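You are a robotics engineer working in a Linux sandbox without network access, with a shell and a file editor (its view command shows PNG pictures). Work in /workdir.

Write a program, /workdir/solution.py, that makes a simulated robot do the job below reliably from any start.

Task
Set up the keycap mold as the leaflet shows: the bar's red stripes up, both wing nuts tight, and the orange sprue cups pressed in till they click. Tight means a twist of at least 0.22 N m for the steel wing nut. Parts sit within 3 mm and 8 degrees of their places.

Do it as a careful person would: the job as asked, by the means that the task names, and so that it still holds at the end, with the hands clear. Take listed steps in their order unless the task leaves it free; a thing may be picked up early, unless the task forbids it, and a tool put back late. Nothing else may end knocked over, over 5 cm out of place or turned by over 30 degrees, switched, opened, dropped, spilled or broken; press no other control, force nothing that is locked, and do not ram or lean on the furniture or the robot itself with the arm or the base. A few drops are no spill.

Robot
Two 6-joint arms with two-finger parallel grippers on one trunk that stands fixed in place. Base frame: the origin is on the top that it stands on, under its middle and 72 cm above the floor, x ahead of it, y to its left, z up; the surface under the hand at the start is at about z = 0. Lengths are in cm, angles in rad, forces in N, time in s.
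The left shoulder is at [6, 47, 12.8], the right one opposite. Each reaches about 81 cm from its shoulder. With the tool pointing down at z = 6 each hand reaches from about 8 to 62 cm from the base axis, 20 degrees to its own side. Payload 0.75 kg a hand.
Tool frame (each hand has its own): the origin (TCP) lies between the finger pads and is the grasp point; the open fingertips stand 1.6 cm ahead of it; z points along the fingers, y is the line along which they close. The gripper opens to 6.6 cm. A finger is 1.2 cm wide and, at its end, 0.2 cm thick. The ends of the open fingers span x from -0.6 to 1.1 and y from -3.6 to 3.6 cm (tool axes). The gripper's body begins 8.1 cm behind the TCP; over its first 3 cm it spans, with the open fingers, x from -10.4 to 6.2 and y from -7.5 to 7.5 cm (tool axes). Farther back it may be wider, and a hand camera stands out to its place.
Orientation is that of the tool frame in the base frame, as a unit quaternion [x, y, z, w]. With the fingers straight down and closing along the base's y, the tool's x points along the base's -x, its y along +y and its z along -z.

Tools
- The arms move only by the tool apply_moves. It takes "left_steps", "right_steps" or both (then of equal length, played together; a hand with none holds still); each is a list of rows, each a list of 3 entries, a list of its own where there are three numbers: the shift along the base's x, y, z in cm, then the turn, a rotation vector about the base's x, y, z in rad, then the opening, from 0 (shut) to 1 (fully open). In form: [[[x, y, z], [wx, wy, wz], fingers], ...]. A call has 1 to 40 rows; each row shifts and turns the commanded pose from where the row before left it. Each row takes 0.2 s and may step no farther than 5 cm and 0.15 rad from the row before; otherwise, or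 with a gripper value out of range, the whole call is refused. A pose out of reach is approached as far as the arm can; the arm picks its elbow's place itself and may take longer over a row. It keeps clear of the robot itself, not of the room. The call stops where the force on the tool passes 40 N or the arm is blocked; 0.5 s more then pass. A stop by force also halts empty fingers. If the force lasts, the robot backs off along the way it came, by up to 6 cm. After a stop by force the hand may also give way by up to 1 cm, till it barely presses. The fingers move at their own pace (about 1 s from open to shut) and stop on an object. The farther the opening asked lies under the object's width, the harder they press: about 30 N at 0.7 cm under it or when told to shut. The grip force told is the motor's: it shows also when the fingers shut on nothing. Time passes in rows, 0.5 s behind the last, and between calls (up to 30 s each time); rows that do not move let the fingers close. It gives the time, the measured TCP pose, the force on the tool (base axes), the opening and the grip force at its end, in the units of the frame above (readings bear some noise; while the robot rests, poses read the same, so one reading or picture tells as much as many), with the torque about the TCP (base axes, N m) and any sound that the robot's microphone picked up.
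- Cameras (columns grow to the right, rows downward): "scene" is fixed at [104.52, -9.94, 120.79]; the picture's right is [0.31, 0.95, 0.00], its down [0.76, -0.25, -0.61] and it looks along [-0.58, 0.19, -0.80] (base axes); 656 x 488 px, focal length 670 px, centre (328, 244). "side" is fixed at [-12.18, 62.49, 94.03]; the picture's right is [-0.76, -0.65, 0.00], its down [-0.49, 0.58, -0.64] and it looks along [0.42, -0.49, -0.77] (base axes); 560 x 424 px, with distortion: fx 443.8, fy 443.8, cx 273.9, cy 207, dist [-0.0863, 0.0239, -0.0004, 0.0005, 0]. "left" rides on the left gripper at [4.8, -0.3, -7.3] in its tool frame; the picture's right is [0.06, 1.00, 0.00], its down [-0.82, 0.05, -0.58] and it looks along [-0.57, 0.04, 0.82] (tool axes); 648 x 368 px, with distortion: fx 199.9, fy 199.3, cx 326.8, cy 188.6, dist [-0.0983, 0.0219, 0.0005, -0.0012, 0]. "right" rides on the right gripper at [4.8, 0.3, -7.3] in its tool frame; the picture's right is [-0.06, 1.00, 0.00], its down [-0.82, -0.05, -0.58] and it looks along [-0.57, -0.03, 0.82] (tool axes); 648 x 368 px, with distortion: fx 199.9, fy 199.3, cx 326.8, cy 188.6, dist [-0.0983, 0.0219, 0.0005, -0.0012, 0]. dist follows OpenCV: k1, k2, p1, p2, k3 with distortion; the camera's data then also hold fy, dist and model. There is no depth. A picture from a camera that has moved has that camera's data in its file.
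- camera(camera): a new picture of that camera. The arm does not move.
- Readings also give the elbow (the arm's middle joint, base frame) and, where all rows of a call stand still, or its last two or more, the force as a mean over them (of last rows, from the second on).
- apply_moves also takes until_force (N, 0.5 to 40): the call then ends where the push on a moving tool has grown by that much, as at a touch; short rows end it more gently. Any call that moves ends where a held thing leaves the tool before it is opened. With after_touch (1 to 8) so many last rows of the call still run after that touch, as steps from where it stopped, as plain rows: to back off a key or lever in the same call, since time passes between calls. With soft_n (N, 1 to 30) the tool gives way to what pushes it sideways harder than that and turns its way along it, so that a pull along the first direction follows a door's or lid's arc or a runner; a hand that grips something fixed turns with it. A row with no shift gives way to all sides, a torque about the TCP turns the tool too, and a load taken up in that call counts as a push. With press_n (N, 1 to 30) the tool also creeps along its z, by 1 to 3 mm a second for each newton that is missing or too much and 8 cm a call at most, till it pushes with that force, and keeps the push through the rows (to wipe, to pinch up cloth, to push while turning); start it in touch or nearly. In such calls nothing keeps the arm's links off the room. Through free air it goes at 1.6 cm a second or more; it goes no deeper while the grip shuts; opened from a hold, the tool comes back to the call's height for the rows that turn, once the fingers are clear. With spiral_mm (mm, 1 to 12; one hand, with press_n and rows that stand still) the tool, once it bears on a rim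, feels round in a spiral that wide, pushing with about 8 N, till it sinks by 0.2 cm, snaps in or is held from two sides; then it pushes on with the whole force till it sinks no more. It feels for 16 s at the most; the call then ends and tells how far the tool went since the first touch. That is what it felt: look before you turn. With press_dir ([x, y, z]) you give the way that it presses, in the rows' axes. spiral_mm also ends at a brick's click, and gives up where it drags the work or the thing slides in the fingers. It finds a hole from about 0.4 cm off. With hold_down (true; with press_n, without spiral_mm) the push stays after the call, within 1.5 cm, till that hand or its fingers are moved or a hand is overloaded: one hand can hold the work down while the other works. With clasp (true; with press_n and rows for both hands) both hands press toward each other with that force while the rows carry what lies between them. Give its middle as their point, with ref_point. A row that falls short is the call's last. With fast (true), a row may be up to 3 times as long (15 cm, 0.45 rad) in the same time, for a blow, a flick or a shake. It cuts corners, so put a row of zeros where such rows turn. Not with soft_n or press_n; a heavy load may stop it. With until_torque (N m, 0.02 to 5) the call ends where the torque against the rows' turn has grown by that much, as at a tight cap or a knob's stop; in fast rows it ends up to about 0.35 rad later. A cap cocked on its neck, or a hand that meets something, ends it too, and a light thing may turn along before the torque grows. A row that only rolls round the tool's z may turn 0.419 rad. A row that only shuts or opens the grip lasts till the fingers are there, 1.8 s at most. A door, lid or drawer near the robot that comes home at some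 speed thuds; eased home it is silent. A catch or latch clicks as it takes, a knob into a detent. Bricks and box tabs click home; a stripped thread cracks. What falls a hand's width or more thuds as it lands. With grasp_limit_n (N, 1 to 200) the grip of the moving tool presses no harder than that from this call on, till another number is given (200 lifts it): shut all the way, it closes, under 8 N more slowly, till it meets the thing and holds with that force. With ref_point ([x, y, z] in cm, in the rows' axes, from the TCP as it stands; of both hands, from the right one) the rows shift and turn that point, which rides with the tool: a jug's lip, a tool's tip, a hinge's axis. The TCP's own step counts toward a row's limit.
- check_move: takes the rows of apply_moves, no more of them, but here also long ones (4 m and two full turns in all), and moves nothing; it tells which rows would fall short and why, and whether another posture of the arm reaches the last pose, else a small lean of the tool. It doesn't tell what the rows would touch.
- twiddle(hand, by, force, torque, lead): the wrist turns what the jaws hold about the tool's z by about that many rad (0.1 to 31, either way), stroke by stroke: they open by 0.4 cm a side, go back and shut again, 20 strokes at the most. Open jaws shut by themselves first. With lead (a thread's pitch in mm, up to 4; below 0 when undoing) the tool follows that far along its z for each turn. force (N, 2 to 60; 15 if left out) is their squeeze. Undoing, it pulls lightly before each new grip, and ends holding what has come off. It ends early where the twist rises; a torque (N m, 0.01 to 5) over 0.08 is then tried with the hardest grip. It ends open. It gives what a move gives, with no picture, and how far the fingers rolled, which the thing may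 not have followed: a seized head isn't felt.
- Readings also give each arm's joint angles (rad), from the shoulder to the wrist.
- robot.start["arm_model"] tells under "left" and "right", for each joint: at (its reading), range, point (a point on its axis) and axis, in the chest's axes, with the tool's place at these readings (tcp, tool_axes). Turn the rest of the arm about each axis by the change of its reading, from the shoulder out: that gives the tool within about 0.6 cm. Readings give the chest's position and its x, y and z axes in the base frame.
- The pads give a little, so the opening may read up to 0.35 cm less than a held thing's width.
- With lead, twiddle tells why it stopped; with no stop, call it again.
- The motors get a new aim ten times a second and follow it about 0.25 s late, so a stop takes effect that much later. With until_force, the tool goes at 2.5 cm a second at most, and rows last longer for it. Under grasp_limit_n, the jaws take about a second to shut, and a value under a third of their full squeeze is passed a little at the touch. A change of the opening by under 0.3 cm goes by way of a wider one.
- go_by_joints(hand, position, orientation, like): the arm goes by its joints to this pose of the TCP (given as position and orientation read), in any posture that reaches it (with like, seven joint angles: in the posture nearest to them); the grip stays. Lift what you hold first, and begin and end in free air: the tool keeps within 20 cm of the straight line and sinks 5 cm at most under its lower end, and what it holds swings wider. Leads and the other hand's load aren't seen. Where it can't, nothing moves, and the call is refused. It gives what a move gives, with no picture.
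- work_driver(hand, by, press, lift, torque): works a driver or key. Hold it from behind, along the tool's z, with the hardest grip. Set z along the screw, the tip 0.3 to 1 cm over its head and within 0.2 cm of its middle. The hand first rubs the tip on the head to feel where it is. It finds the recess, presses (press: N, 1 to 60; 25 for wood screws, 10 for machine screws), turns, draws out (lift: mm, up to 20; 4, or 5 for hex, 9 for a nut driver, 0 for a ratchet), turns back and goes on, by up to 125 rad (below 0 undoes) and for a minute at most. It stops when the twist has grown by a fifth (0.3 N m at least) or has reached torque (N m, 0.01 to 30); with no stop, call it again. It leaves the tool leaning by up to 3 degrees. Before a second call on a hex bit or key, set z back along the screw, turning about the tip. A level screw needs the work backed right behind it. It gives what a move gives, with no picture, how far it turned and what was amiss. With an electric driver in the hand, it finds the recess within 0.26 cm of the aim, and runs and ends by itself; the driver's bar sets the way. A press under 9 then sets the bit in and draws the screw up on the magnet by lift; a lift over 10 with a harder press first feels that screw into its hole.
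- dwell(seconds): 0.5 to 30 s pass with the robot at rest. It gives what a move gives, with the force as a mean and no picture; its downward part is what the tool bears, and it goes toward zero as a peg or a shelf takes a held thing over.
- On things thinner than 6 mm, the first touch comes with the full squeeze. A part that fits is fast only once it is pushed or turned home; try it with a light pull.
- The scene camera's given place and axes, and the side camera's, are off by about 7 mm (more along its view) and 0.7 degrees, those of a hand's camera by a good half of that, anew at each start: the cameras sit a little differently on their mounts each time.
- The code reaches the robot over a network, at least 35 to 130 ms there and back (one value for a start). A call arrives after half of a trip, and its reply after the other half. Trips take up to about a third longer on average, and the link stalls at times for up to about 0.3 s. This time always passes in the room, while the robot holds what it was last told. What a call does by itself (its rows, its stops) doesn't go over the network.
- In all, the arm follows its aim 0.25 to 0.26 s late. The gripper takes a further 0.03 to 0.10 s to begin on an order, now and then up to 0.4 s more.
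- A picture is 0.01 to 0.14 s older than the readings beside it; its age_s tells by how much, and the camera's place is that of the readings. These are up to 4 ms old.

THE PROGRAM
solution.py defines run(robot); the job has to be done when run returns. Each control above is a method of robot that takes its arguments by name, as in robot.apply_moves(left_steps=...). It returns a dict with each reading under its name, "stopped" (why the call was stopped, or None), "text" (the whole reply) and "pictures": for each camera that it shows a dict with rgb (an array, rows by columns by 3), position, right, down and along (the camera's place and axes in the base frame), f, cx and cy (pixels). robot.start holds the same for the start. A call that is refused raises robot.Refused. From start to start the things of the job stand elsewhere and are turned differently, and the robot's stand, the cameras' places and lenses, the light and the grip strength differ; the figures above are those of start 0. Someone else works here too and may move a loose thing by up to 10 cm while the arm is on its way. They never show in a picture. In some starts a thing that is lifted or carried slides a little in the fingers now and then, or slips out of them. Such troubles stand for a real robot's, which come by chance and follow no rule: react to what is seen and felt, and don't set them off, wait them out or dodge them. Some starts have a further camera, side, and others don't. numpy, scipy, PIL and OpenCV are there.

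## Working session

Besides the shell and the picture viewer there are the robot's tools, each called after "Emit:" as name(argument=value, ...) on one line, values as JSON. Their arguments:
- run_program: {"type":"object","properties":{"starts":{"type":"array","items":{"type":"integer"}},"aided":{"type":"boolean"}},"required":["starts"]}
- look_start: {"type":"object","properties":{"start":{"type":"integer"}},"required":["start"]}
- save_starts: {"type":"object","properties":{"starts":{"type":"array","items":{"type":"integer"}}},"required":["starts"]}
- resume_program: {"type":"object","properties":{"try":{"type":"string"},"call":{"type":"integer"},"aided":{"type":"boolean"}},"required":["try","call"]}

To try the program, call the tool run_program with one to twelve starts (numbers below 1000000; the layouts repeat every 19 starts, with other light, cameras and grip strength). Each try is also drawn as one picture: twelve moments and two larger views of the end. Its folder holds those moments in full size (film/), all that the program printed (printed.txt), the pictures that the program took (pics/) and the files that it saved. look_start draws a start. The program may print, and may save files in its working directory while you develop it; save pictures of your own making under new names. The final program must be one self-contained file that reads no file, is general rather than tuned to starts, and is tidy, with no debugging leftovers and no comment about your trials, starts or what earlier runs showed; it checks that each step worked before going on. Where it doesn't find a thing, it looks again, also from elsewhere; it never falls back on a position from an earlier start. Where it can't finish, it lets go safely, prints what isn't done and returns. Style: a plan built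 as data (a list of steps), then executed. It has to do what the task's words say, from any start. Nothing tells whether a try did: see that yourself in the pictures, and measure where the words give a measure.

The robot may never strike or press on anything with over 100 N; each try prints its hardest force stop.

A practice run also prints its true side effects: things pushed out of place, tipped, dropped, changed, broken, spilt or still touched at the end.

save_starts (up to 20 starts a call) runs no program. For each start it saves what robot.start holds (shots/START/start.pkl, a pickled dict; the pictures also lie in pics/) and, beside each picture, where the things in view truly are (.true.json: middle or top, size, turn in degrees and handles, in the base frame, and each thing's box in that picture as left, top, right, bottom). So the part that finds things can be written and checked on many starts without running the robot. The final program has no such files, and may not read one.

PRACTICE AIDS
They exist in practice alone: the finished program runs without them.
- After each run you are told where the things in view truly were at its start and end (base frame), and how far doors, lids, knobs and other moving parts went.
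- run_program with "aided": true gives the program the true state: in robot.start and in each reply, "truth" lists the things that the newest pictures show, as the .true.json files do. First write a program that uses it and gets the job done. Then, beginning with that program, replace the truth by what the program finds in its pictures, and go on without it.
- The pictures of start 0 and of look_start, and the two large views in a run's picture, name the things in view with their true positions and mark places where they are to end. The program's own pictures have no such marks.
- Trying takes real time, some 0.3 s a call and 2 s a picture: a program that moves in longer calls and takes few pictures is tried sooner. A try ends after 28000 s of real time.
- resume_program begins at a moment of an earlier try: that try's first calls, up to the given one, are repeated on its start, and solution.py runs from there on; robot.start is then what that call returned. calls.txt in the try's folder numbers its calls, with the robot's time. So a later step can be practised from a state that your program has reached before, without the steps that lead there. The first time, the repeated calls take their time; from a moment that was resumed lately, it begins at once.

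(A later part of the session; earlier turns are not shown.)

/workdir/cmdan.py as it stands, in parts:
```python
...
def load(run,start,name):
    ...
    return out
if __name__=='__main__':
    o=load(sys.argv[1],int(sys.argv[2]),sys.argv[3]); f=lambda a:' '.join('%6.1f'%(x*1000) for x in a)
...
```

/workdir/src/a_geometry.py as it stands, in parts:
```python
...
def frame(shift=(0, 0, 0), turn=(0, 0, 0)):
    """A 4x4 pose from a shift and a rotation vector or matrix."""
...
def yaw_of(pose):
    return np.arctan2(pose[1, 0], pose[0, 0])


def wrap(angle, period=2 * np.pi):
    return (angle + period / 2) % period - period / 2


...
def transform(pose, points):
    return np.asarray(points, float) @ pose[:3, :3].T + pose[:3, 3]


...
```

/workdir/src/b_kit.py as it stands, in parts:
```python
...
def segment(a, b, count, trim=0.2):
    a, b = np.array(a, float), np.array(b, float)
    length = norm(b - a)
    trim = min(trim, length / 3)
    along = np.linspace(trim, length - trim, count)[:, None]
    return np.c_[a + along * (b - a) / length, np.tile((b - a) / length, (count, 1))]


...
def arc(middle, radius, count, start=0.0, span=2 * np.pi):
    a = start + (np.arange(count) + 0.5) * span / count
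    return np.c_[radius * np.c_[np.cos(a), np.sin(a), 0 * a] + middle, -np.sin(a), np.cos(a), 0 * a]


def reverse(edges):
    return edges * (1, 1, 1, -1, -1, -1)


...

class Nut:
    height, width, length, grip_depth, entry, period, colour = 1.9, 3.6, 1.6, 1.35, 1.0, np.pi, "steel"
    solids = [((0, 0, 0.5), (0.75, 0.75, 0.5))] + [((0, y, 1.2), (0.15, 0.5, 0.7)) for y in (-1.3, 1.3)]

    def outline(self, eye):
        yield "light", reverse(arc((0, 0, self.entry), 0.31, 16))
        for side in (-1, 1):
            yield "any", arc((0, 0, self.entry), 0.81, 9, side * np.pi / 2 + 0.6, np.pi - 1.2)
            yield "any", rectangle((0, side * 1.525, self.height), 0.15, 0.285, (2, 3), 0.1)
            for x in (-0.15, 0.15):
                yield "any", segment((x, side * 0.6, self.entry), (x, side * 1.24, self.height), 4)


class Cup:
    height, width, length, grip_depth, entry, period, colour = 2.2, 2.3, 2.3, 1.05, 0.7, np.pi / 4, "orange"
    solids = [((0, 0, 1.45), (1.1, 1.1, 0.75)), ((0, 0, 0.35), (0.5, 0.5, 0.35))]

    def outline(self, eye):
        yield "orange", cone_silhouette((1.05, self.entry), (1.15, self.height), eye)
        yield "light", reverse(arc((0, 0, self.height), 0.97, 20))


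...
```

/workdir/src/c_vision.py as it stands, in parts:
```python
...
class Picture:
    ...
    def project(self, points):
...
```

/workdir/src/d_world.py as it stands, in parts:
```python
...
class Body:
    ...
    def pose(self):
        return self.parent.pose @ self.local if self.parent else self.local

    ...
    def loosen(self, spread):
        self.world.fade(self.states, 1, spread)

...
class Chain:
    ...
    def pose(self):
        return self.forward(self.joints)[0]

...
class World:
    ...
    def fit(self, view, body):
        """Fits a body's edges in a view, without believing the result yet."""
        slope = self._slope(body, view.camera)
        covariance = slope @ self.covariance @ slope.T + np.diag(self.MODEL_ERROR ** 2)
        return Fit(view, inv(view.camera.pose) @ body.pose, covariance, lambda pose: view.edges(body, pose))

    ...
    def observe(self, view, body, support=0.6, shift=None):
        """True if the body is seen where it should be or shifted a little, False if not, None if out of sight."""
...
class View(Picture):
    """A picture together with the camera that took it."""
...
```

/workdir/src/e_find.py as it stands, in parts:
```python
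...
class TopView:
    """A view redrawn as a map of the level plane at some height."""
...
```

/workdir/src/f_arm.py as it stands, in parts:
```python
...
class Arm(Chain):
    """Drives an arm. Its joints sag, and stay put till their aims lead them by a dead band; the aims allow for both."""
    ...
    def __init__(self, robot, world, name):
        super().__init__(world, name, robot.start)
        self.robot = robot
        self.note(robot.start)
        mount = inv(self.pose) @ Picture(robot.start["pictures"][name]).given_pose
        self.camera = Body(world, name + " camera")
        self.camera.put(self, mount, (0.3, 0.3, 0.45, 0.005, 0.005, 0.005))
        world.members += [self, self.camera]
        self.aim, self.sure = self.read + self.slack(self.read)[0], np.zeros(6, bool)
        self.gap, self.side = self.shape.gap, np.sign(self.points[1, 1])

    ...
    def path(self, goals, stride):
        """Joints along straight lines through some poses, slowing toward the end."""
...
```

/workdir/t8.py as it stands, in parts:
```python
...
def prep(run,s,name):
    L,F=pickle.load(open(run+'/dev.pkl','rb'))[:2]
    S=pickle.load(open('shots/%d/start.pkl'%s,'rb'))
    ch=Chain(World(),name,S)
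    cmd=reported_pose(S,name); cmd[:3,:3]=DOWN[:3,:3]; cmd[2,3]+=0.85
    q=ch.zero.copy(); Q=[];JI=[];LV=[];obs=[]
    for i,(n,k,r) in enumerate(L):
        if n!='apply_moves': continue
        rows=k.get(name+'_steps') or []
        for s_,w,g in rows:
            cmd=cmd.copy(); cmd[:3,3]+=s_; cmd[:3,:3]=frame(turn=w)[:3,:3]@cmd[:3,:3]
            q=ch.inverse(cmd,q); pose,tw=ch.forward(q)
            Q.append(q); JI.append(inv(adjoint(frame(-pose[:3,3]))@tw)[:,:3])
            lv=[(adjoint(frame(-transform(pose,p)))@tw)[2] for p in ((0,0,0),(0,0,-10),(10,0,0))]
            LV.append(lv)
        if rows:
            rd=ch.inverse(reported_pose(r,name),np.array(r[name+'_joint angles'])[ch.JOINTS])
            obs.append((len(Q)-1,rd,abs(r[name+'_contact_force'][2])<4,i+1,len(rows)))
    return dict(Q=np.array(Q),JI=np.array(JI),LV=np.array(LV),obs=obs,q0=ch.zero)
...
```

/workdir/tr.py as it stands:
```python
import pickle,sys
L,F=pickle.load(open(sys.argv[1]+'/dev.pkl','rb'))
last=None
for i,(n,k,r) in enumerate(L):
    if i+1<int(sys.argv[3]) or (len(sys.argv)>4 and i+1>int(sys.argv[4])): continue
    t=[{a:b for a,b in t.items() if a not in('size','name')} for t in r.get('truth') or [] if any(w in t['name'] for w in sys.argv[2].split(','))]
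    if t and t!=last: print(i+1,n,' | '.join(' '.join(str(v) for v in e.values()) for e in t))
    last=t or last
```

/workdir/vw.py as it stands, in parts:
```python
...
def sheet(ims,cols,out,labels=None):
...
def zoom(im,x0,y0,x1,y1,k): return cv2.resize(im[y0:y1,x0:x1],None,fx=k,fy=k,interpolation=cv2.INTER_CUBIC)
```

```bash
cd /workdir && awk '/STEP seat the wing nut 2/{p=1} p' runs/008_start6/printed.txt | cut -c1-150 | head -32; grep -n 'spot' runs/008_start1/printed.txt | head -7; cat vw.py; ls runs/008_start6/pics | tail -5
```

```text
== STEP seat the wing nut 2 call 191
wing nut 2 left 0.0
   [194 t250] look l winu2:88
   [196 t252] look l winu2:78
   miss [-0.03  0.2  -0.05] [0.5 0.4 0.4]
   [198 t253] look l winu2:71
   miss [-0.03  0.08 -0.04] [0.2 0.3 0.5]
   [201 t258] look l clba:100 clba:100 winu2:68
   held [-0.07 -0.02  0.16 -0.01  0.01 -0.01]
   [203 t259] look l clba:100 clba:100 winu2:61
   miss [-0.02  0.12  0.03] [ 0.3  0.2 -0.2]
   [205 t260] look l clba:100 clba:100 winu2:60
   miss [0.02 0.06 0.07] [ 0.1  0.1 -0.1]
   [207 t262] look l clba:100 clba:100 winu2:68
   down [0.063 0.104 0.604 0.01  0.007 0.003] [-1.3, 1.7, 4.3]
   [211 t266] look l clba:100 clba:100 winu2:24!
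   left [ 0.065  0.095  0.606  0.009  0.009 -0.001]
== STEP run down call 211
   [214 t273] look r clba:100 clba:94 winu1:66
   [216 t274] look r clba:100 clba:100 winu1:74
   miss [-0.06 -0.16 -0.05] [0.1 0.2 0.6]
   [218 t276] look r clba:100 clba:95 winu1:72
   miss [ 0.01 -0.06 -0.05] [ 0.4 -0.1 -0.1]
   >> 220 apply_moves {'stopped': 'stopped in row 2 (right hand): the torque grew by the amount asked; the commanded pose is now the measured one', 's
   stroke -0.16 0.08 5.77 [([25.7, 20.0, 1.6], -164.0, 124), ([27.2, -9.7, 7.6], 149.0, 0)]
== STEP run down call 222
   [225 t287] look l clba:100 clba:98 winu2:12!
TROUBLE the wing nut 2 is not where it was
Traceback (most recent call last):
  File "solution.py", line 1322, in run
    try: _run(_Robot(robot))
         ~~~~^^^^^^^^^^^^^^^
125:   spot [17.919  1.551] False
126:   spot [34.919  1.501] False
127:   spot [17.907 -2.449] False
128:   spot [34.907 -2.499] False
129:   spot [17.931  5.551] False
130:   spot [34.93   5.501] False
133:   spot [17.919  1.551] False
import cv2,numpy as np,pickle
def sheet(ims,cols,out,labels=None):
    ims=[np.ascontiguousarray(i) for i in ims]
    H=max(i.shape[0] for i in ims);W=max(i.shape[1] for i in ims)
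    ims=[cv2.copyMakeBorder(i,0,H-i.shape[0],0,W-i.shape[1],cv2.BORDER_CONSTANT) for i in ims]
    if labels:
        for i,l in zip(ims,labels):
            cv2.putText(i,str(l),(4,16),0,0.55,(0,0,0),3);cv2.putText(i,str(l),(4,16),0,0.55,(255,255,0),1)
    while len(ims)%cols: ims.append(ims[0]*0)
    cv2.imwrite(out,np.vstack([np.hstack(ims[i*cols:i*cols+cols]) for i in range(len(ims)//cols)])[:,:,::-1])
def zoom(im,x0,y0,x1,y1,k): return cv2.resize(im[y0:y1,x0:x1],None,fx=k,fy=k,interpolation=cv2.INTER_CUBIC)
249_right.png
251_right.json
251_right.png
259_left.json
259_left.png
```

```bash
cd /workdir && python3 - <<'E'
from vw import *
ims=[];L=[]
for r,n in [(6,198),(6,205),(6,207),(6,211),(5,205),(5,209),(6,216),(0,297)]:
    import os
    p=f'runs/008_start{r}/ov_{n:03d}.jpg'
    if not os.path.exists(p): print('no',p); continue
    im=cv2.imread(p)[:,:,::-1]
    ims.append(zoom(im,510,220,810,440,1.6));L.append(f'{r}:{n}')
sheet(ims,4,'v/a.png',L)
E
python3 tr.py 008_start6 nut 200 212
```

```text
no runs/008_start0/ov_297.jpgTraceback (most recent call last):
  File "/workdir/tr.py", line 2, in <module>
    L,F=pickle.load(open(sys.argv[1]+'/dev.pkl','rb'))
                    ~~~~^^^^^^^^^^^^^^^^^^^^^^^^^^^^^
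FileNotFoundError: [Errno 2] No such file or directory: '008_start6/dev.pkl'
```

View /workdir/v/a.png

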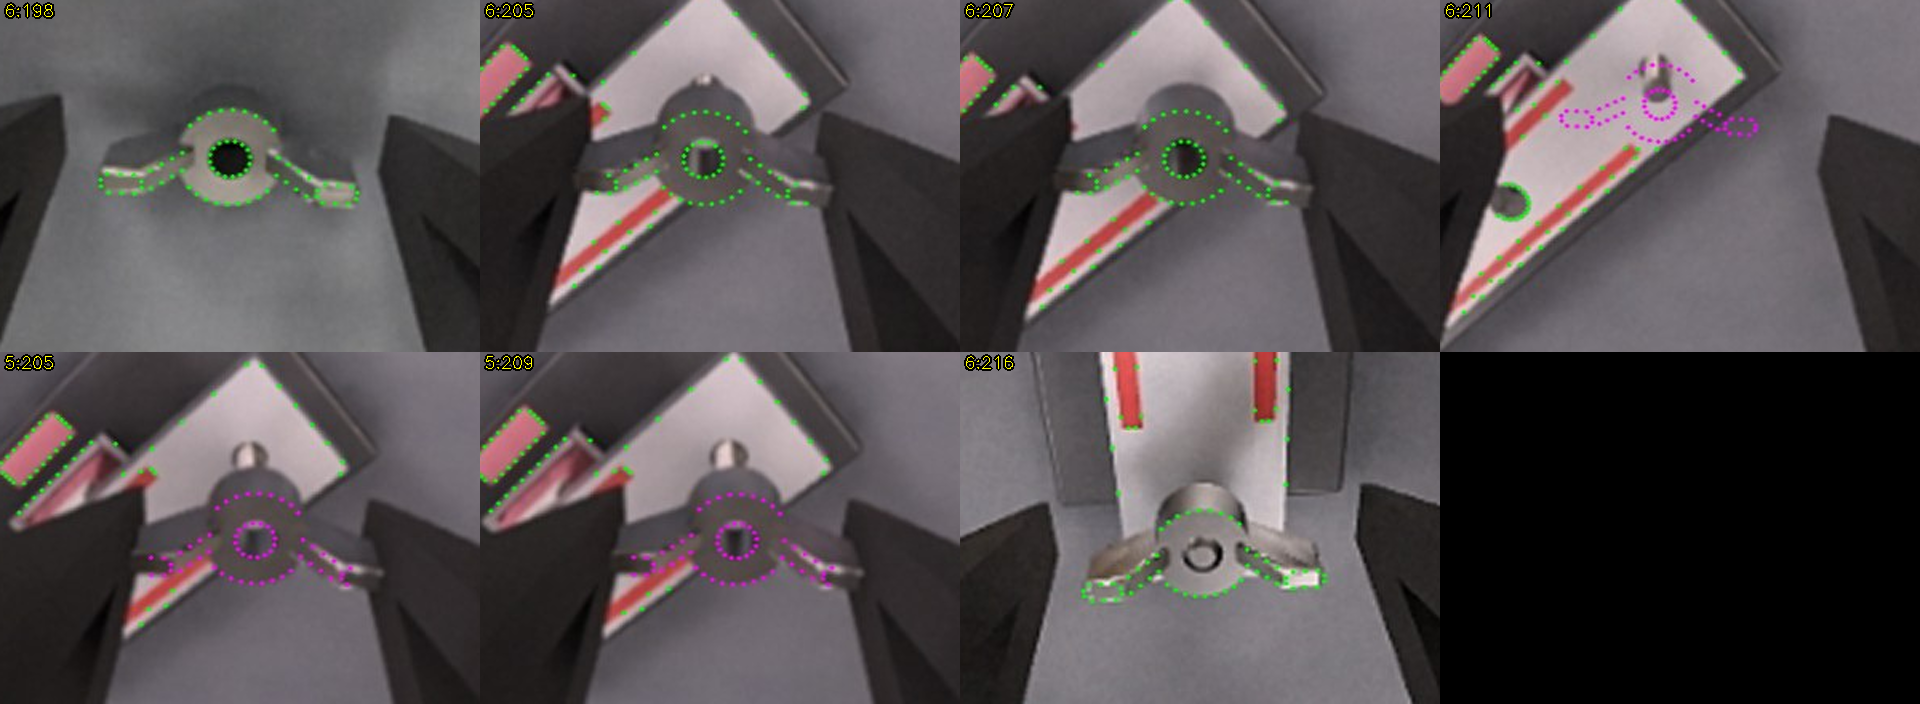

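```bash
cd /workdir && ls runs/008_start6/pics | wc -l; ls runs/008_start6/pics | head -12 | tr '\n' ' '; sed -n '1,8p;205,217p' runs/008_start6/calls.txt | cut -c1-120; python3 tr.py runs/008_start6 nut 200 212; cat t9.py | head -30
```

```text
198
000_left.json 000_left.png 000_right.json 000_right.png 000_scene.json 000_scene.png 000_side.json 000_side.png 002_left.json 002_left.png 004_right.json 004_right.png 1 2.0 s apply_moves
2 2.0 s camera
3 4.6 s apply_moves
4 4.7 s camera
5 6.1 s apply_moves
6 6.2 s camera
7 11.2 s apply_moves
8 11.2 s camera
205 260.5 s camera
206 262.0 s apply_moves
207 262.0 s camera
208 263.4 s apply_moves
209 264.5 s apply_moves
210 266.1 s apply_moves
211 266.1 s camera
212 268.9 s apply_moves
213 272.7 s apply_moves
214 272.7 s camera
215 274.4 s apply_moves
216 274.5 s camera
217 275.6 s apply_moves
200 apply_moves [27.0, 12.9, 9.9] -135.0 1 [9.0, 10.9] | [27.2, -9.7, 7.6] -179.0 0 [6.7, 8.6]
202 apply_moves [27.0, 12.7, 9.4] -136.0 0 [8.4, 10.4] | [27.2, -9.7, 7.6] -179.0 0 [6.7, 8.6]
203 camera [27.1, 12.7, 9.4] -136.0 0 [8.4, 10.4] | [27.2, -9.7, 7.6] -179.0 0 [6.7, 8.6]
204 apply_moves [27.0, 12.8, 9.4] -136.0 0 [8.4, 10.3] | [27.2, -9.7, 7.6] -179.0 0 [6.7, 8.6]
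206 apply_moves [27.1, 12.9, 8.7] -136.0 1 [7.7, 9.7] | [27.2, -9.7, 7.6] -179.0 0 [6.7, 8.6]
209 apply_moves [25.7, 20.0, 1.6] -164.0 124 [0.4, 2.8] | [27.2, -9.7, 7.6] -179.0 0 [6.7, 8.6]
from cmdan import *
s=4
for name in ('left',):
    o=[e for e in load('runs/004_start%d'%s,s,name) if e['rows']]
    for a,b in zip(o,o[1:]):
        dq=(b['q']-a['q'])*1000; dr=(b['rd']-a['rd'])*1000; dw=(b['raw']-a['raw'])*1000; ld=(b['q']-b['rd'])*1000
        print('%3d %2d'%(b['n'],b['rows']),' | '.join('%7.1f %7.1f %5.0f L%6.1f'%(dq[j],dr[j],dw[j],ld[j]) for j in (0,3,4,5)))
```

```bash
cd /workdir && ls runs/008_start6 | grep -v 'ov_\|job_'; mkdir -p old && cat src/[a-g]_*.py > old/s008.py; cat > rep.py <<'E'
"""Replays a run offline with given source; hook(job, arm, n) is called before each look."""
import pickle, json, glob, cv2, numpy as np, types, sys, io, contextlib
class End(Exception): pass
class Replay:
    Refused=RuntimeError
    def __init__(s, run):
        s.log=pickle.load(open(run+'/dev.pkl','rb'))[0]; s.n=0
        s.files=iter([f for f in sorted(glob.glob(run+'/pics/*.png'),key=lambda f:int(f.split('/')[-1].split('_')[0])) if '/000_' not in f])
        import os
        s.start=pickle.load(open(run+'/start.pkl' if os.path.exists(run+'/start.pkl') else 'shots/%s/start.pkl'%run.split('start')[-1],'rb'))
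    def __getattr__(s,name):
        if name.startswith('__'): raise AttributeError(name)
        def call(**k):
            if s.n>=len(s.log): raise End()
            n,kk,r=s.log[s.n]; s.n+=1
            if n!=name: raise End('diverged at %d'%s.n)
            r=dict(r)
            if n=='camera':
                f=next(s.files); d=json.load(open(f[:-3]+'json')); d['rgb']=cv2.imread(f)[:,:,::-1]; r['pictures']={k['camera']:d}; s.file=f
            return r
        return call
def module(path,name='sol'):
    m=sys.modules[name]=types.ModuleType(name); m._truth=lambda w:0
    exec(compile(open(path).read(),path,'exec'),m.__dict__); return m
def picture(f):
    d=json.load(open(f[:-3]+'json')); d['rgb']=cv2.imread(f)[:,:,::-1]; return d
if __name__=='__main__':
    m=module(sys.argv[1])
    for run in sys.argv[2:]:
        r=Replay(run); out={}
        look=m.Arm.look
        def l2(s):
            v=look(s); rb=[a.robot for a in s.world.members if hasattr(a,'robot')]
            for a in s.world.members:
                if hasattr(a,'robot'): a.robot=None
            out[r.n]=(r.file,pickle.dumps((s.world,s)))
            for a in s.world.members:
                if hasattr(a,'robot'): a.robot=r
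            return v
        m.Arm.look=l2
        try:
            with contextlib.redirect_stdout(io.StringIO()): m.run(r)
        except (End,m.Trouble) as e: print(run,repr(e),r.n)
        m.Arm.look=look
        pickle.dump(out,open(run+'/looks.pkl','wb'))
E
(python3 rep.py old/s008.py runs/008_start6 runs/008_start5 runs/008_start1 & python3 rep.py old/s008.py runs/008_start0 runs/008_start4; wait)
```

```text
calls.txt
dev.pkl
film
film.png
pics
printed.txt
solution.py
runs/008_start0 Trouble('the sprue cup 2 does not go in') 599Traceback (most recent call last):
  File "/workdir/rep.py", line 42, in <module>
    with contextlib.redirect_stdout(io.StringIO()): m.run(r)
                                                    ~~~~~^^^
  File "old/s008.py", line 1253, in run
    job.execute(step)
    ~~~~~~~~~~~^^^^^^
  File "old/s008.py", line 1242, in execute
    return action(*arguments)
  File "old/s008.py", line 1185, in run_down
    arm, grip = self.take_hold(nut)
                ~~~~~~~~~~~~~~^^^^^
  File "old/s008.py", line 1169, in take_hold
    for cost, turn, roll in self.holds(arm, nut, grip, nut.pose, np.pi, 3)]
                                                       ^^^^^^^^
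  File "old/s008.py", line 421, in pose
    return self.parent.pose @ self.local if self.parent else self.local
           ~~~~~~~~~~~~~~~~~^~~~~~~~~~~~
ValueError: matmul: Input operand 1 does not have enough dimensions (has 0, gufunc core with signature (n?,k),(k,m?)->(n?,m?) requires 1)
Traceback (most recent call last):
  File "/workdir/rep.py", line 42, in <module>
    with contextlib.redirect_stdout(io.StringIO()): m.run(r)
                                                    ~~~~~^^^
  File "old/s008.py", line 1253, in run
    job.execute(step)
    ~~~~~~~~~~~^^^^^^
  File "old/s008.py", line 1242, in execute
    return action(*arguments)
  File "old/s008.py", line 1201, in tighten
    arm, grip = self.take_hold(nut)
                ~~~~~~~~~~~~~~^^^^^
  File "old/s008.py", line 1169, in take_hold
    for cost, turn, roll in self.holds(arm, nut, grip, nut.pose, np.pi, 3)]
                                                       ^^^^^^^^
  File "old/s008.py", line 421, in pose
    return self.parent.pose @ self.local if self.parent else self.local
           ~~~~~~~~~~~~~~~~~^~~~~~~~~~~~
ValueError: matmul: Input operand 1 does not have enough dimensions (has 0, gufunc core with signature (n?,k),(k,m?)->(n?,m?) requires 1)
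```

```bash
cd /workdir && sed -i 's/except (End,m.Trouble) as e/except Exception as e/' rep.py && time (python3 rep.py old/s008.py runs/008_start6 runs/008_start5 & python3 rep.py old/s008.py runs/008_start1 runs/008_start4; wait) 2>&1 | cut -c1-100
cat > n1.py <<'E'
from rep import *; from vw import *
m=module('old/s008.py'); from sol import *
ims=[];L=[]
for r,n,i in [(6,196,1),(6,216,0),(4,200,0),(5,202,1),(1,158,1),(4,230,1),(0,207,0),(0,215,1)]:
    d=pickle.load(open(f'runs/008_start{r}/looks.pkl','rb'))
    n=min(d,key=lambda k:abs(k-n))
    f,b=d[n]; w,arm=pickle.loads(b); v=View(picture(f),arm.camera)
    nut=[t for t in w.things if 'nut' in t.name][i]
    for t in w.things[:2]+[nut]: w.observe(v,t)
    T=inv(arm.camera.pose)@nut.pose
    c=v.project(transform(T,[(0,0,1)]))[0].astype(int); k=6
    x0,y0=c[0]-52,c[1]-32
    im=zoom(np.clip(255*(v.rgb/255)**0.7,0,255).astype('uint8'),x0,y0,x0+104,y0+60,k).copy()
    E=np.vstack([arc((0,0,0),0.81,30),arc((0,0,1),0.81,30)]+[segment((x,s*0.8,0.2),(x,s*1.81,1.0),6,0) for x in(-.15,.15) for s in(-1,1)]+[segment((x,s*1.81,1),(x,s*1.81,1.9),4,0) for x in(-.15,.15) for s in(-1,1)]+[segment((x,s*.6,1),(x,s*1.24,1.9),4,0) for x in(-.15,.15) for s in(-1,1)])
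    for p in v.project(transform(T,E[:,:3])): cv2.circle(im,tuple((((p-(x0,y0)+.5)*k-.5)*16).round().astype(int)),18,(0,255,0),-1,cv2.LINE_AA,4)
    ims.append(im);L.append(f'{r}:{n}')
sheet(ims,3,'v/a.png',L)
E
python3 n1.py
```

```text
runs/008_start1 Trouble('the wing nut 2 is not where it was') 158
runs/008_start4 ValueError('matmul: Input operand 1 does not have enough dimensions (has 0, gufunc c
runs/008_start6 ValueError('matmul: Input operand 1 does not have enough dimensions (has 0, gufunc c
runs/008_start5 Trouble('the wing nut 2 is not where it was') 209
real	0m51.455s
user	1m35.693s
sys	0m2.137s
```

View /workdir/v/a.png

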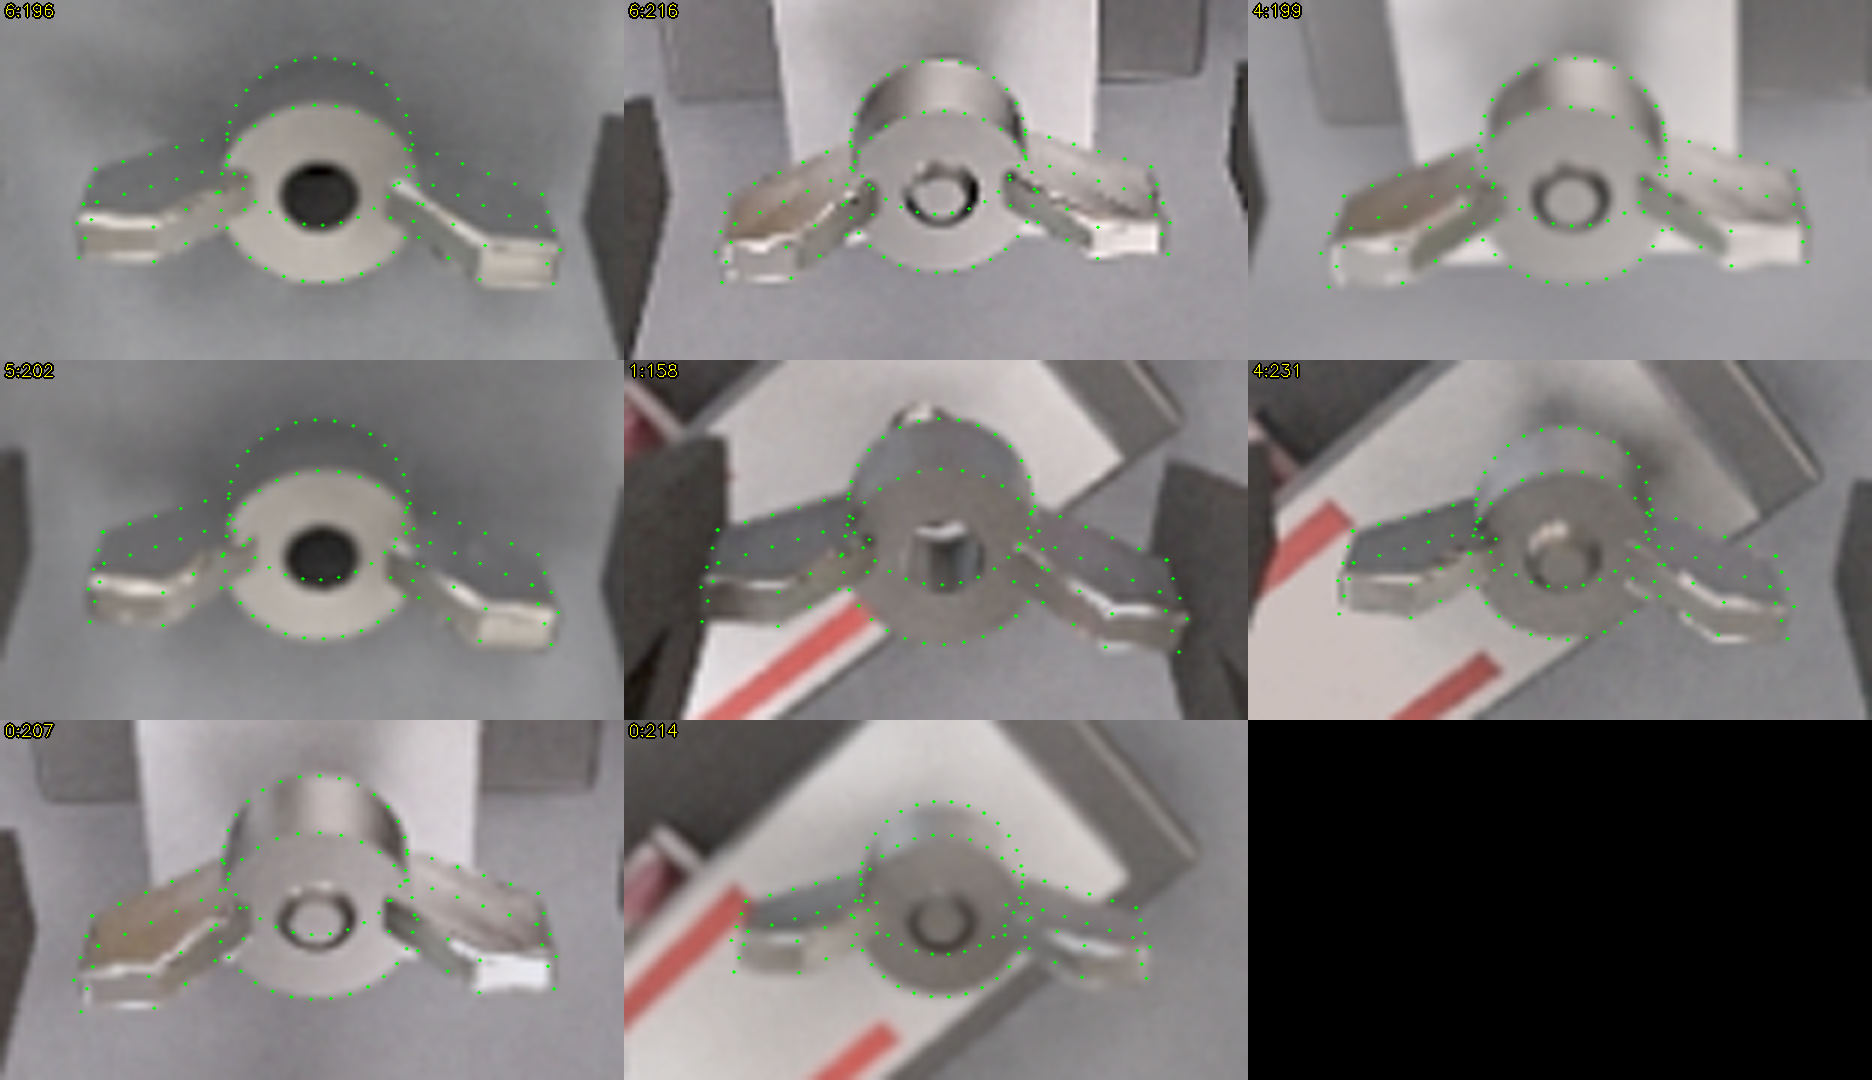

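```bash
cd /workdir && python3 - <<'E'
import pickle,numpy as np
L,F=pickle.load(open('runs/008_start3/dev.pkl','rb'))
for i in (119,120):
    n,k,r=L[i]; print(i+1,n,np.cumsum([x[0] for x in k['left_steps']],0).round(1).tolist()); print({a:b for a,b in r.items() if a in('t','left_position','left_grip_width','left_grip_force','heard')})
print(r['text'][-420:])
E
cat > n2.py <<'E'
from rep import *; from vw import *
m=module('old/s008.py'); from sol import *
ims=[]
for r,n in [(1,141),(0,151)]:
    d=pickle.load(open(f'runs/008_start{r}/looks.pkl','rb'))
    n=min(d,key=lambda k:abs(k-n))
    f,b=d[n]; w,arm=pickle.loads(b); v=View(picture(f),arm.camera)
    t=TopView(v,0.9)
    ims+=[np.clip(v.rgb,0,255).astype('uint8'), (np.dstack([abs(t.contrast)<.2,t.saturation<.16,abs(t.light-112)<55])*t.valid[...,None]*255).astype('uint8')]
sheet(ims,2,'v/a.png')
E
python3 n2.py
```

```text
120 apply_moves [[0.1, -0.1, 0.6], [0.1, -0.1, 0.6]]
{'t': 159.7, 'left_position': [18.59, 1.27, 4.07], 'left_grip_width': 2.99, 'left_grip_force': 23.5}
121 apply_moves [[0.0, -0.1, 3.1], [-0.0, -0.0, 5.4], [-0.1, 0.1, 7.8], [2.9, 0.2, 6.6], [5.7, 0.2, 6.7], [7.3, 0.2, 6.8], [8.1, 0.3, 6.8], [8.5, 0.3, 6.8], [8.7, 0.3, 6.8]]
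{'t': 161.9, 'left_position': [26.03, 1.38, 10.82], 'left_grip_width': 1.82, 'left_grip_force': 0.1}
02, 0.0]
right_grip_width: 4.6
right_grip_force: 0.1
right_joint angles: [0.59, -0.447, 0.0, 2.238, -0.003, 1.332, 0.595]
right_elbow: [-0.29, -51.2, 42.4]
left joints allow a turn about the tool's z of: [2.618, -3.316]
chest position: [0.02, 0.0, 12.8]
chest axes: [[1.0, 0.0, 0.0], [0.0, 1.0, 0.0], [0.0, 0.0, 1.0]]
stopped in row 8 (left hand): the held thing left the tool; the commanded pose is now the measured one
```

View /workdir/v/a.png

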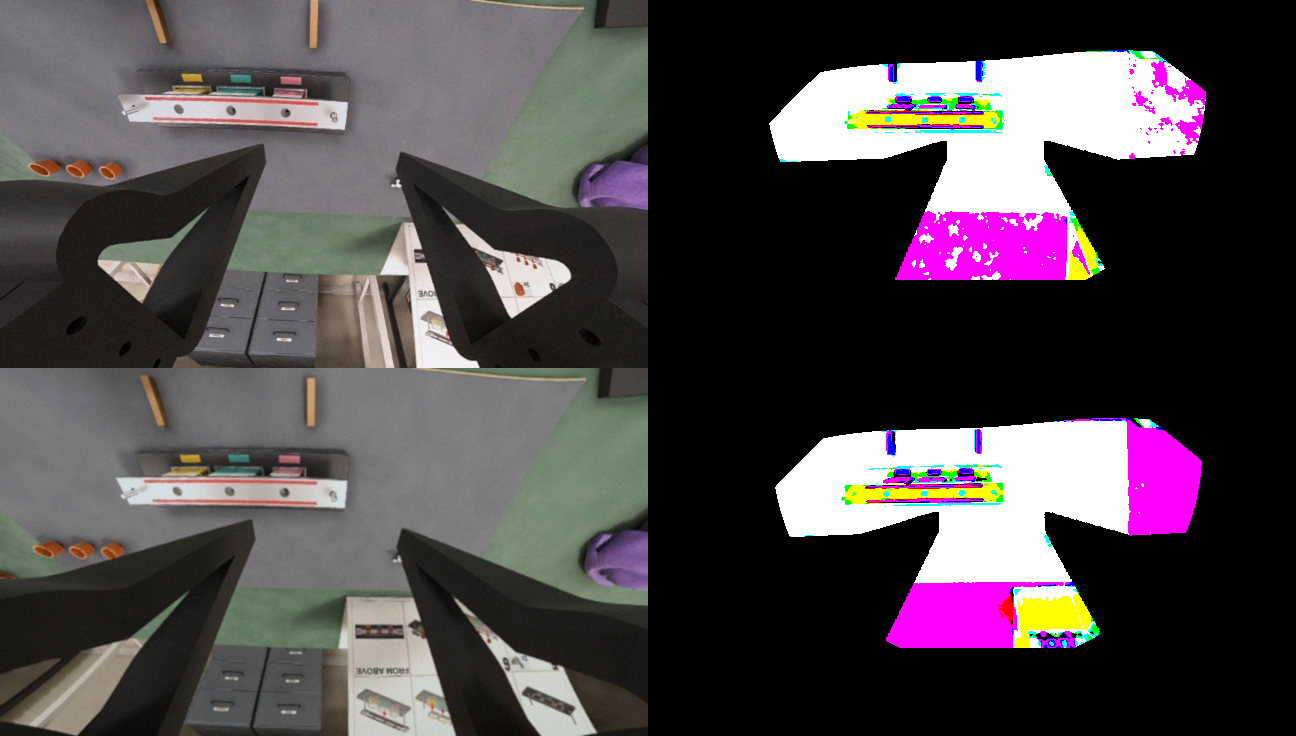

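```bash
cd /workdir && python3 - <<'E'
import re
p='src/b_kit.py'; s=open(p).read()
a=s.index('class Nut:'); b=s.index('class Cup:')
s=s[:a]+'''class Nut:
    height, width, length, grip_depth, entry, period, colour = 1.9, 3.6, 1.6, 1.35, 1.0, np.pi, "steel"
    solids = [((0, 0, 0.5), (0.75, 0.75, 0.5))] + [((0, y, 1.2), (0.15, 0.5, 0.7)) for y in (-1.3, 1.3)]
    WING = [(0.6, 1.0), (1.24, 1.9), (1.8, 1.9), (1.8, 1.0), (0.8, 0.2)]

    def outline(self, eye):
        yield "light", reverse(arc((0, 0, self.entry), 0.31, 16))
        if norm(eye[:2]) > 2:
            yield "any", arc((0, 0, 0), 0.8, 16, np.arctan2(eye[1], eye[0]) - 1.2, 2.4)
        for side in (-1, 1):
            yield "any", arc((0, 0, self.entry), 0.8, 9, side * np.pi / 2 + 0.6, np.pi - 1.2)
            for x in (-0.15, 0.15):
                corners = [(x, side * y, z) for y, z in self.WING[:5 if x * eye[0] > 0.3 else 3]]
                for a, b in zip(corners, corners[1:]):
                    yield "any", segment(a, b, 1 + int(4 * norm(np.subtract(a, b))), 0.15)


'''+s[b:]
open(p,'w').write(s)
E
cat src/[a-g]_*.py > old/cur.py
cat > n3.py <<'E'
from rep import *; from vw import *
import sys
m=module(sys.argv[1]); from sol import *
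np.set_printoptions(precision=2,suppress=True,linewidth=200,sign=' ')
res={}
for r in (0,1,4,5,6):
    d=pickle.load(open(f'runs/008_start{r}/looks.pkl','rb')); log=pickle.load(open(f'runs/008_start{r}/dev.pkl','rb'))[0]
    for n,(f,b) in d.items():
        if n>235 or n<100: continue
        w,arm=pickle.loads(b)
        for nut in w.things[-2:]:
            if not nut.known or norm(nut.pose[:3,3]-arm.pose[:3,3])>3.5: continue
            v=View(picture(f),arm.camera)
            for t in w.things[:2]: w.observe(v,t)
            kind='held' if nut.parent is arm else 'stud' if nut.parent else 'board'
            P0=inv(arm.pose)@nut.pose
            nut.loosen((.1,.1,.1,.01,.04,.02)); fit=w.fit(v,nut); P=arm.camera.local@fit.pose
            rel=(inv(w.things[0].pose)@arm.pose@P)[:3,3]
            tr=[t for t in log[n-1][2]['truth'] if 'nut' in t['name']]; B=[t for t in log[n-1][2]['truth'] if 'base' in t['name']]
            e=None
            if B and kind=='held':
                got=(arm.pose@P@frame((0,0,.95)))[:3,3]-w.things[0].pose[:3,3]
                got=frame(turn=(0,0,-wrap(yaw_of(w.things[0].pose),np.pi/2)))[:3,:3]@got
                e=min((got-(np.array(t['centre'])-B[0]['centre']+(0,0,3.4)) for t in tr),key=norm)
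                print(r,n,arm.name[0],'%d'%(100*fit.support),P[:3,3],'err(tool axes)',arm.pose[:3,:3].T@e)
            res.setdefault(kind,[]).append(np.r_[fit.support,(P-P0)[:3,3]])
for k,x in res.items(): x=np.array(x); print(k,len(x),'mean',x.mean(0),'sd',x.std(0),'min sup',np.sort(x[:,0])[:4])
E
python3 n3.py old/s008.py > /tmp/a & python3 n3.py old/cur.py > /tmp/b; wait; paste <(cut -c1-72 /tmp/a | sed 's/err(tool axes)//') <(cut -c8-100 /tmp/b| sed 's/err(tool axes)//') | head -n -3; tail -qn3 /tmp/a /tmp/b
```

```text
0 158 l 77 [-0.21  0.01  2.37]  [-0.09  0.04  0.19]	 67 [-0.13 -0.    2.23]  [-0.01  0.04  0.06]
0 170 r 83 [ 0.02 -0.01  2.26]  [-0.14 -0.03  0.17]	 83 [ 0.08  0.01  2.14]  [-0.06 -0.02  0.05]
0 172 r 83 [-0.01 -0.02  2.28]  [-0.16 -0.04  0.18]	 85 [ 0.06  0.    2.18]  [-0.09 -0.03  0.08]
0 174 r 78 [-0.04 -0.02  2.31]  [-0.1  -0.01  0.26]	 84 [ 0.07 -0.    2.18]  [-0.02  0.    0.13]
0 176 r 80 [-0.04 -0.02  2.32]  [-0.14 -0.1   0.27]	 87 [ 0.07 -0.    2.18]  [-0.06 -0.09  0.13]
0 178 r 76 [-0.03 -0.02  2.31]  [-0.09 -0.    0.25]	 80 [ 0.05  0.    2.21]  [-0.03  0.01  0.15]
0 190 l 68 [-0.02  0.    2.27]  [-0.08  0.1   0.03]	 75 [ 0.05  0.01  2.19]  [-0.02  0.1  -0.05]
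0 192 l 73 [-0.02  0.02  2.26]  [-0.18  0.1   0.23]	 74 [ 0.04  0.    2.2 ]  [-0.14  0.09  0.17]
0 194 l 63 [-0.02  0.    2.27]  [-0.14  0.05  0.24]	 72 [ 0.04  0.    2.2 ]  [-0.09  0.05  0.17]
0 196 l 63 [-0.01  0.01  2.25]  [-0.17  0.1   0.23]	 70 [ 0.04  0.    2.2 ]  [-0.13  0.1   0.18]
0 198 l 81 [ 0.02  0.    2.22]  [-0.16  0.09  0.21]	 89 [ 0.06 -0.    2.19]  [-0.13  0.09  0.18]
1 154 l 63 [-0.08  0.    2.25]  [-0.09  0.01  0.17]	 75 [-0.03  0.    2.18]  [-0.04  0.01  0.11]
1 156 l 70 [-0.09  0.01  2.24]  [-0.1  -0.01  0.18]	 72 [-0.01 -0.    2.13]  [-0.04 -0.01  0.07]
1 158 l 55 [-0.07  0.03  2.21]  [-0.04  0.08  0.14]	 68 [-0.02  0.01  2.15]  [-0.01  0.07  0.08]
4 154 l 88 [ 0.   -0.01  2.14]  [-0.08  0.03  0.2 ]	 87 [ 0.12 -0.01  1.94]  [ 0.03  0.02  0.01]
4 166 r 75 [-0.01 -0.01  2.32]  [-0.12 -0.08  0.2 ]	 76 [ 0.07  0.01  2.12]  [-0.02 -0.07  0.  ]
4 168 r 72 [-0.01 -0.02  2.32]  [-0.14 -0.08  0.24]	 76 [ 0.05  0.    2.18]  [-0.07 -0.07  0.1 ]
4 170 r 79 [-0.03 -0.02  2.35]  [-0.16 -0.04  0.24]	 82 [ 0.06  0.01  2.19]  [-0.08 -0.02  0.08]
4 184 l 56 [ 0.05  0.    2.16]  [-0.16  0.05  0.2 ]	 72 [ 0.16 -0.    2.02]  [-0.07  0.05  0.06]
4 186 l 64 [ 0.07 -0.01  2.14]  [-0.1   0.01  0.27]	 63 [ 0.16 -0.    2.04]  [-0.02  0.02  0.16]
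4 188 l 67 [ 0.08  0.02  2.14]  [-0.08  0.04  0.2 ]	 70 [ 0.15  0.    2.04]  [-0.03  0.04  0.1 ]
4 190 l 77 [ 0.08  0.    2.14]  [-0.12 -0.03  0.23]	 80 [ 0.17 -0.    2.02]  [-0.05 -0.03  0.11]
5 173 l 90 [ 0.03  0.02  2.2 ]  [-0.13  0.08  0.22]	 80 [ 0.17  0.01  2.03]  [-0.03  0.07  0.05]
5 187 r 76 [-0.02 -0.02  2.2 ]  [-0.12  0.03  0.22]	 77 [ 0.01 -0.    2.11]  [-0.06  0.03  0.13]
5 189 r 71 [-0.08 -0.03  2.25]  [-0.15 -0.08  0.23]	 79 [-0.01 -0.01  2.14]  [-0.08 -0.08  0.12]
5 191 r 70 [-0.11 -0.03  2.29]  [-0.13 -0.06  0.31]	 76 [-0.02 -0.01  2.16]  [-0.05 -0.05  0.17]
5 193 r 80 [-0.12 -0.03  2.31]  [-0.14 -0.08  0.3 ]	 77 [-0.02 -0.01  2.17]  [-0.06 -0.08  0.16]
5 205 l 50 [ 0.05  0.04  2.25]  [-0.14  0.09  0.27]	 59 [ 0.19  0.    2.04]  [ 0.    0.08  0.05]
5 207 l 61 [ 0.06  0.03  2.22]  [-0.18  0.07  0.3 ]	 66 [ 0.19  0.    2.05]  [-0.07  0.06  0.12]
5 209 l 55 [ 0.06  0.04  2.23]  [-0.17  0.    0.3 ]	 62 [ 0.17  0.01  2.09]  [-0.08 -0.01  0.16]
6 171 l 73 [-0.11  0.01  2.27]  [-0.04 -0.02  0.14]	 66 [-0.05  0.02  2.21]  [-0.   -0.02  0.09]
6 183 r 85 [-0.07 -0.01  2.35]  [-0.14  0.01  0.25]	 82 [ 0.    0.01  2.24]  [-0.06  0.01  0.13]
6 185 r 80 [-0.08 -0.    2.38]  [-0.13  0.02  0.22]	 80 [-0.02  0.01  2.28]  [-0.07  0.02  0.12]
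6 187 r 83 [-0.1 -0.   2.4]  [-0.22  0.02  0.31]	 81 [-0.02  0.    2.29]  [-0.14  0.02  0.2 ]
6 201 l 68 [-0.1   0.    2.38]  [-0.21  0.07  0.34]	 67 [ 0.11  0.01  2.1 ]  [-0.05  0.07  0.06]
6 203 l 65 [-0.09 -0.    2.37]  [-0.16  0.    0.4 ]	 74 [ 0.07  0.    2.19]  [-0.05  0.01  0.23]
6 205 l 62 [-0.1  -0.01  2.4 ]  [-0.24  0.01  0.45]	 70 [ 0.05  0.    2.25]  [-0.14  0.02  0.3 ]
6 207 l 68 [-0.08  0.02  2.36]  [-0.26  0.03  0.42]	 79 [ 0.05  0.01  2.24]  [-0.19  0.03  0.3 ]
board 19 mean [ 0.85 -0.11  0.01  0.12] sd [ 0.04  0.03  0.02  0.06] min sup [ 0.74  0.8   0.81  0.81]
held 38 mean [ 0.72 -0.04  0.    0.04] sd [ 0.1   0.05  0.01  0.06] min sup [ 0.5   0.55  0.56  0.57]
stud 19 mean [ 0.74 -0.05  0.02  0.08] sd [ 0.06  0.03  0.02  0.05] min sup [ 0.65  0.67  0.68  0.69]
board 19 mean [ 0.73 -0.01  0.   -0.03] sd [ 0.05  0.05  0.01  0.08] min sup [ 0.67  0.67  0.67  0.68]
held 38 mean [ 0.76  0.05  0.01 -0.08] sd [ 0.07  0.05  0.01  0.05] min sup [ 0.59  0.63  0.64  0.66]
stud 19 mean [ 0.77 -0.01  0.01  0.04] sd [ 0.05  0.03  0.02  0.02] min sup [ 0.67  0.7   0.71  0.71]
```

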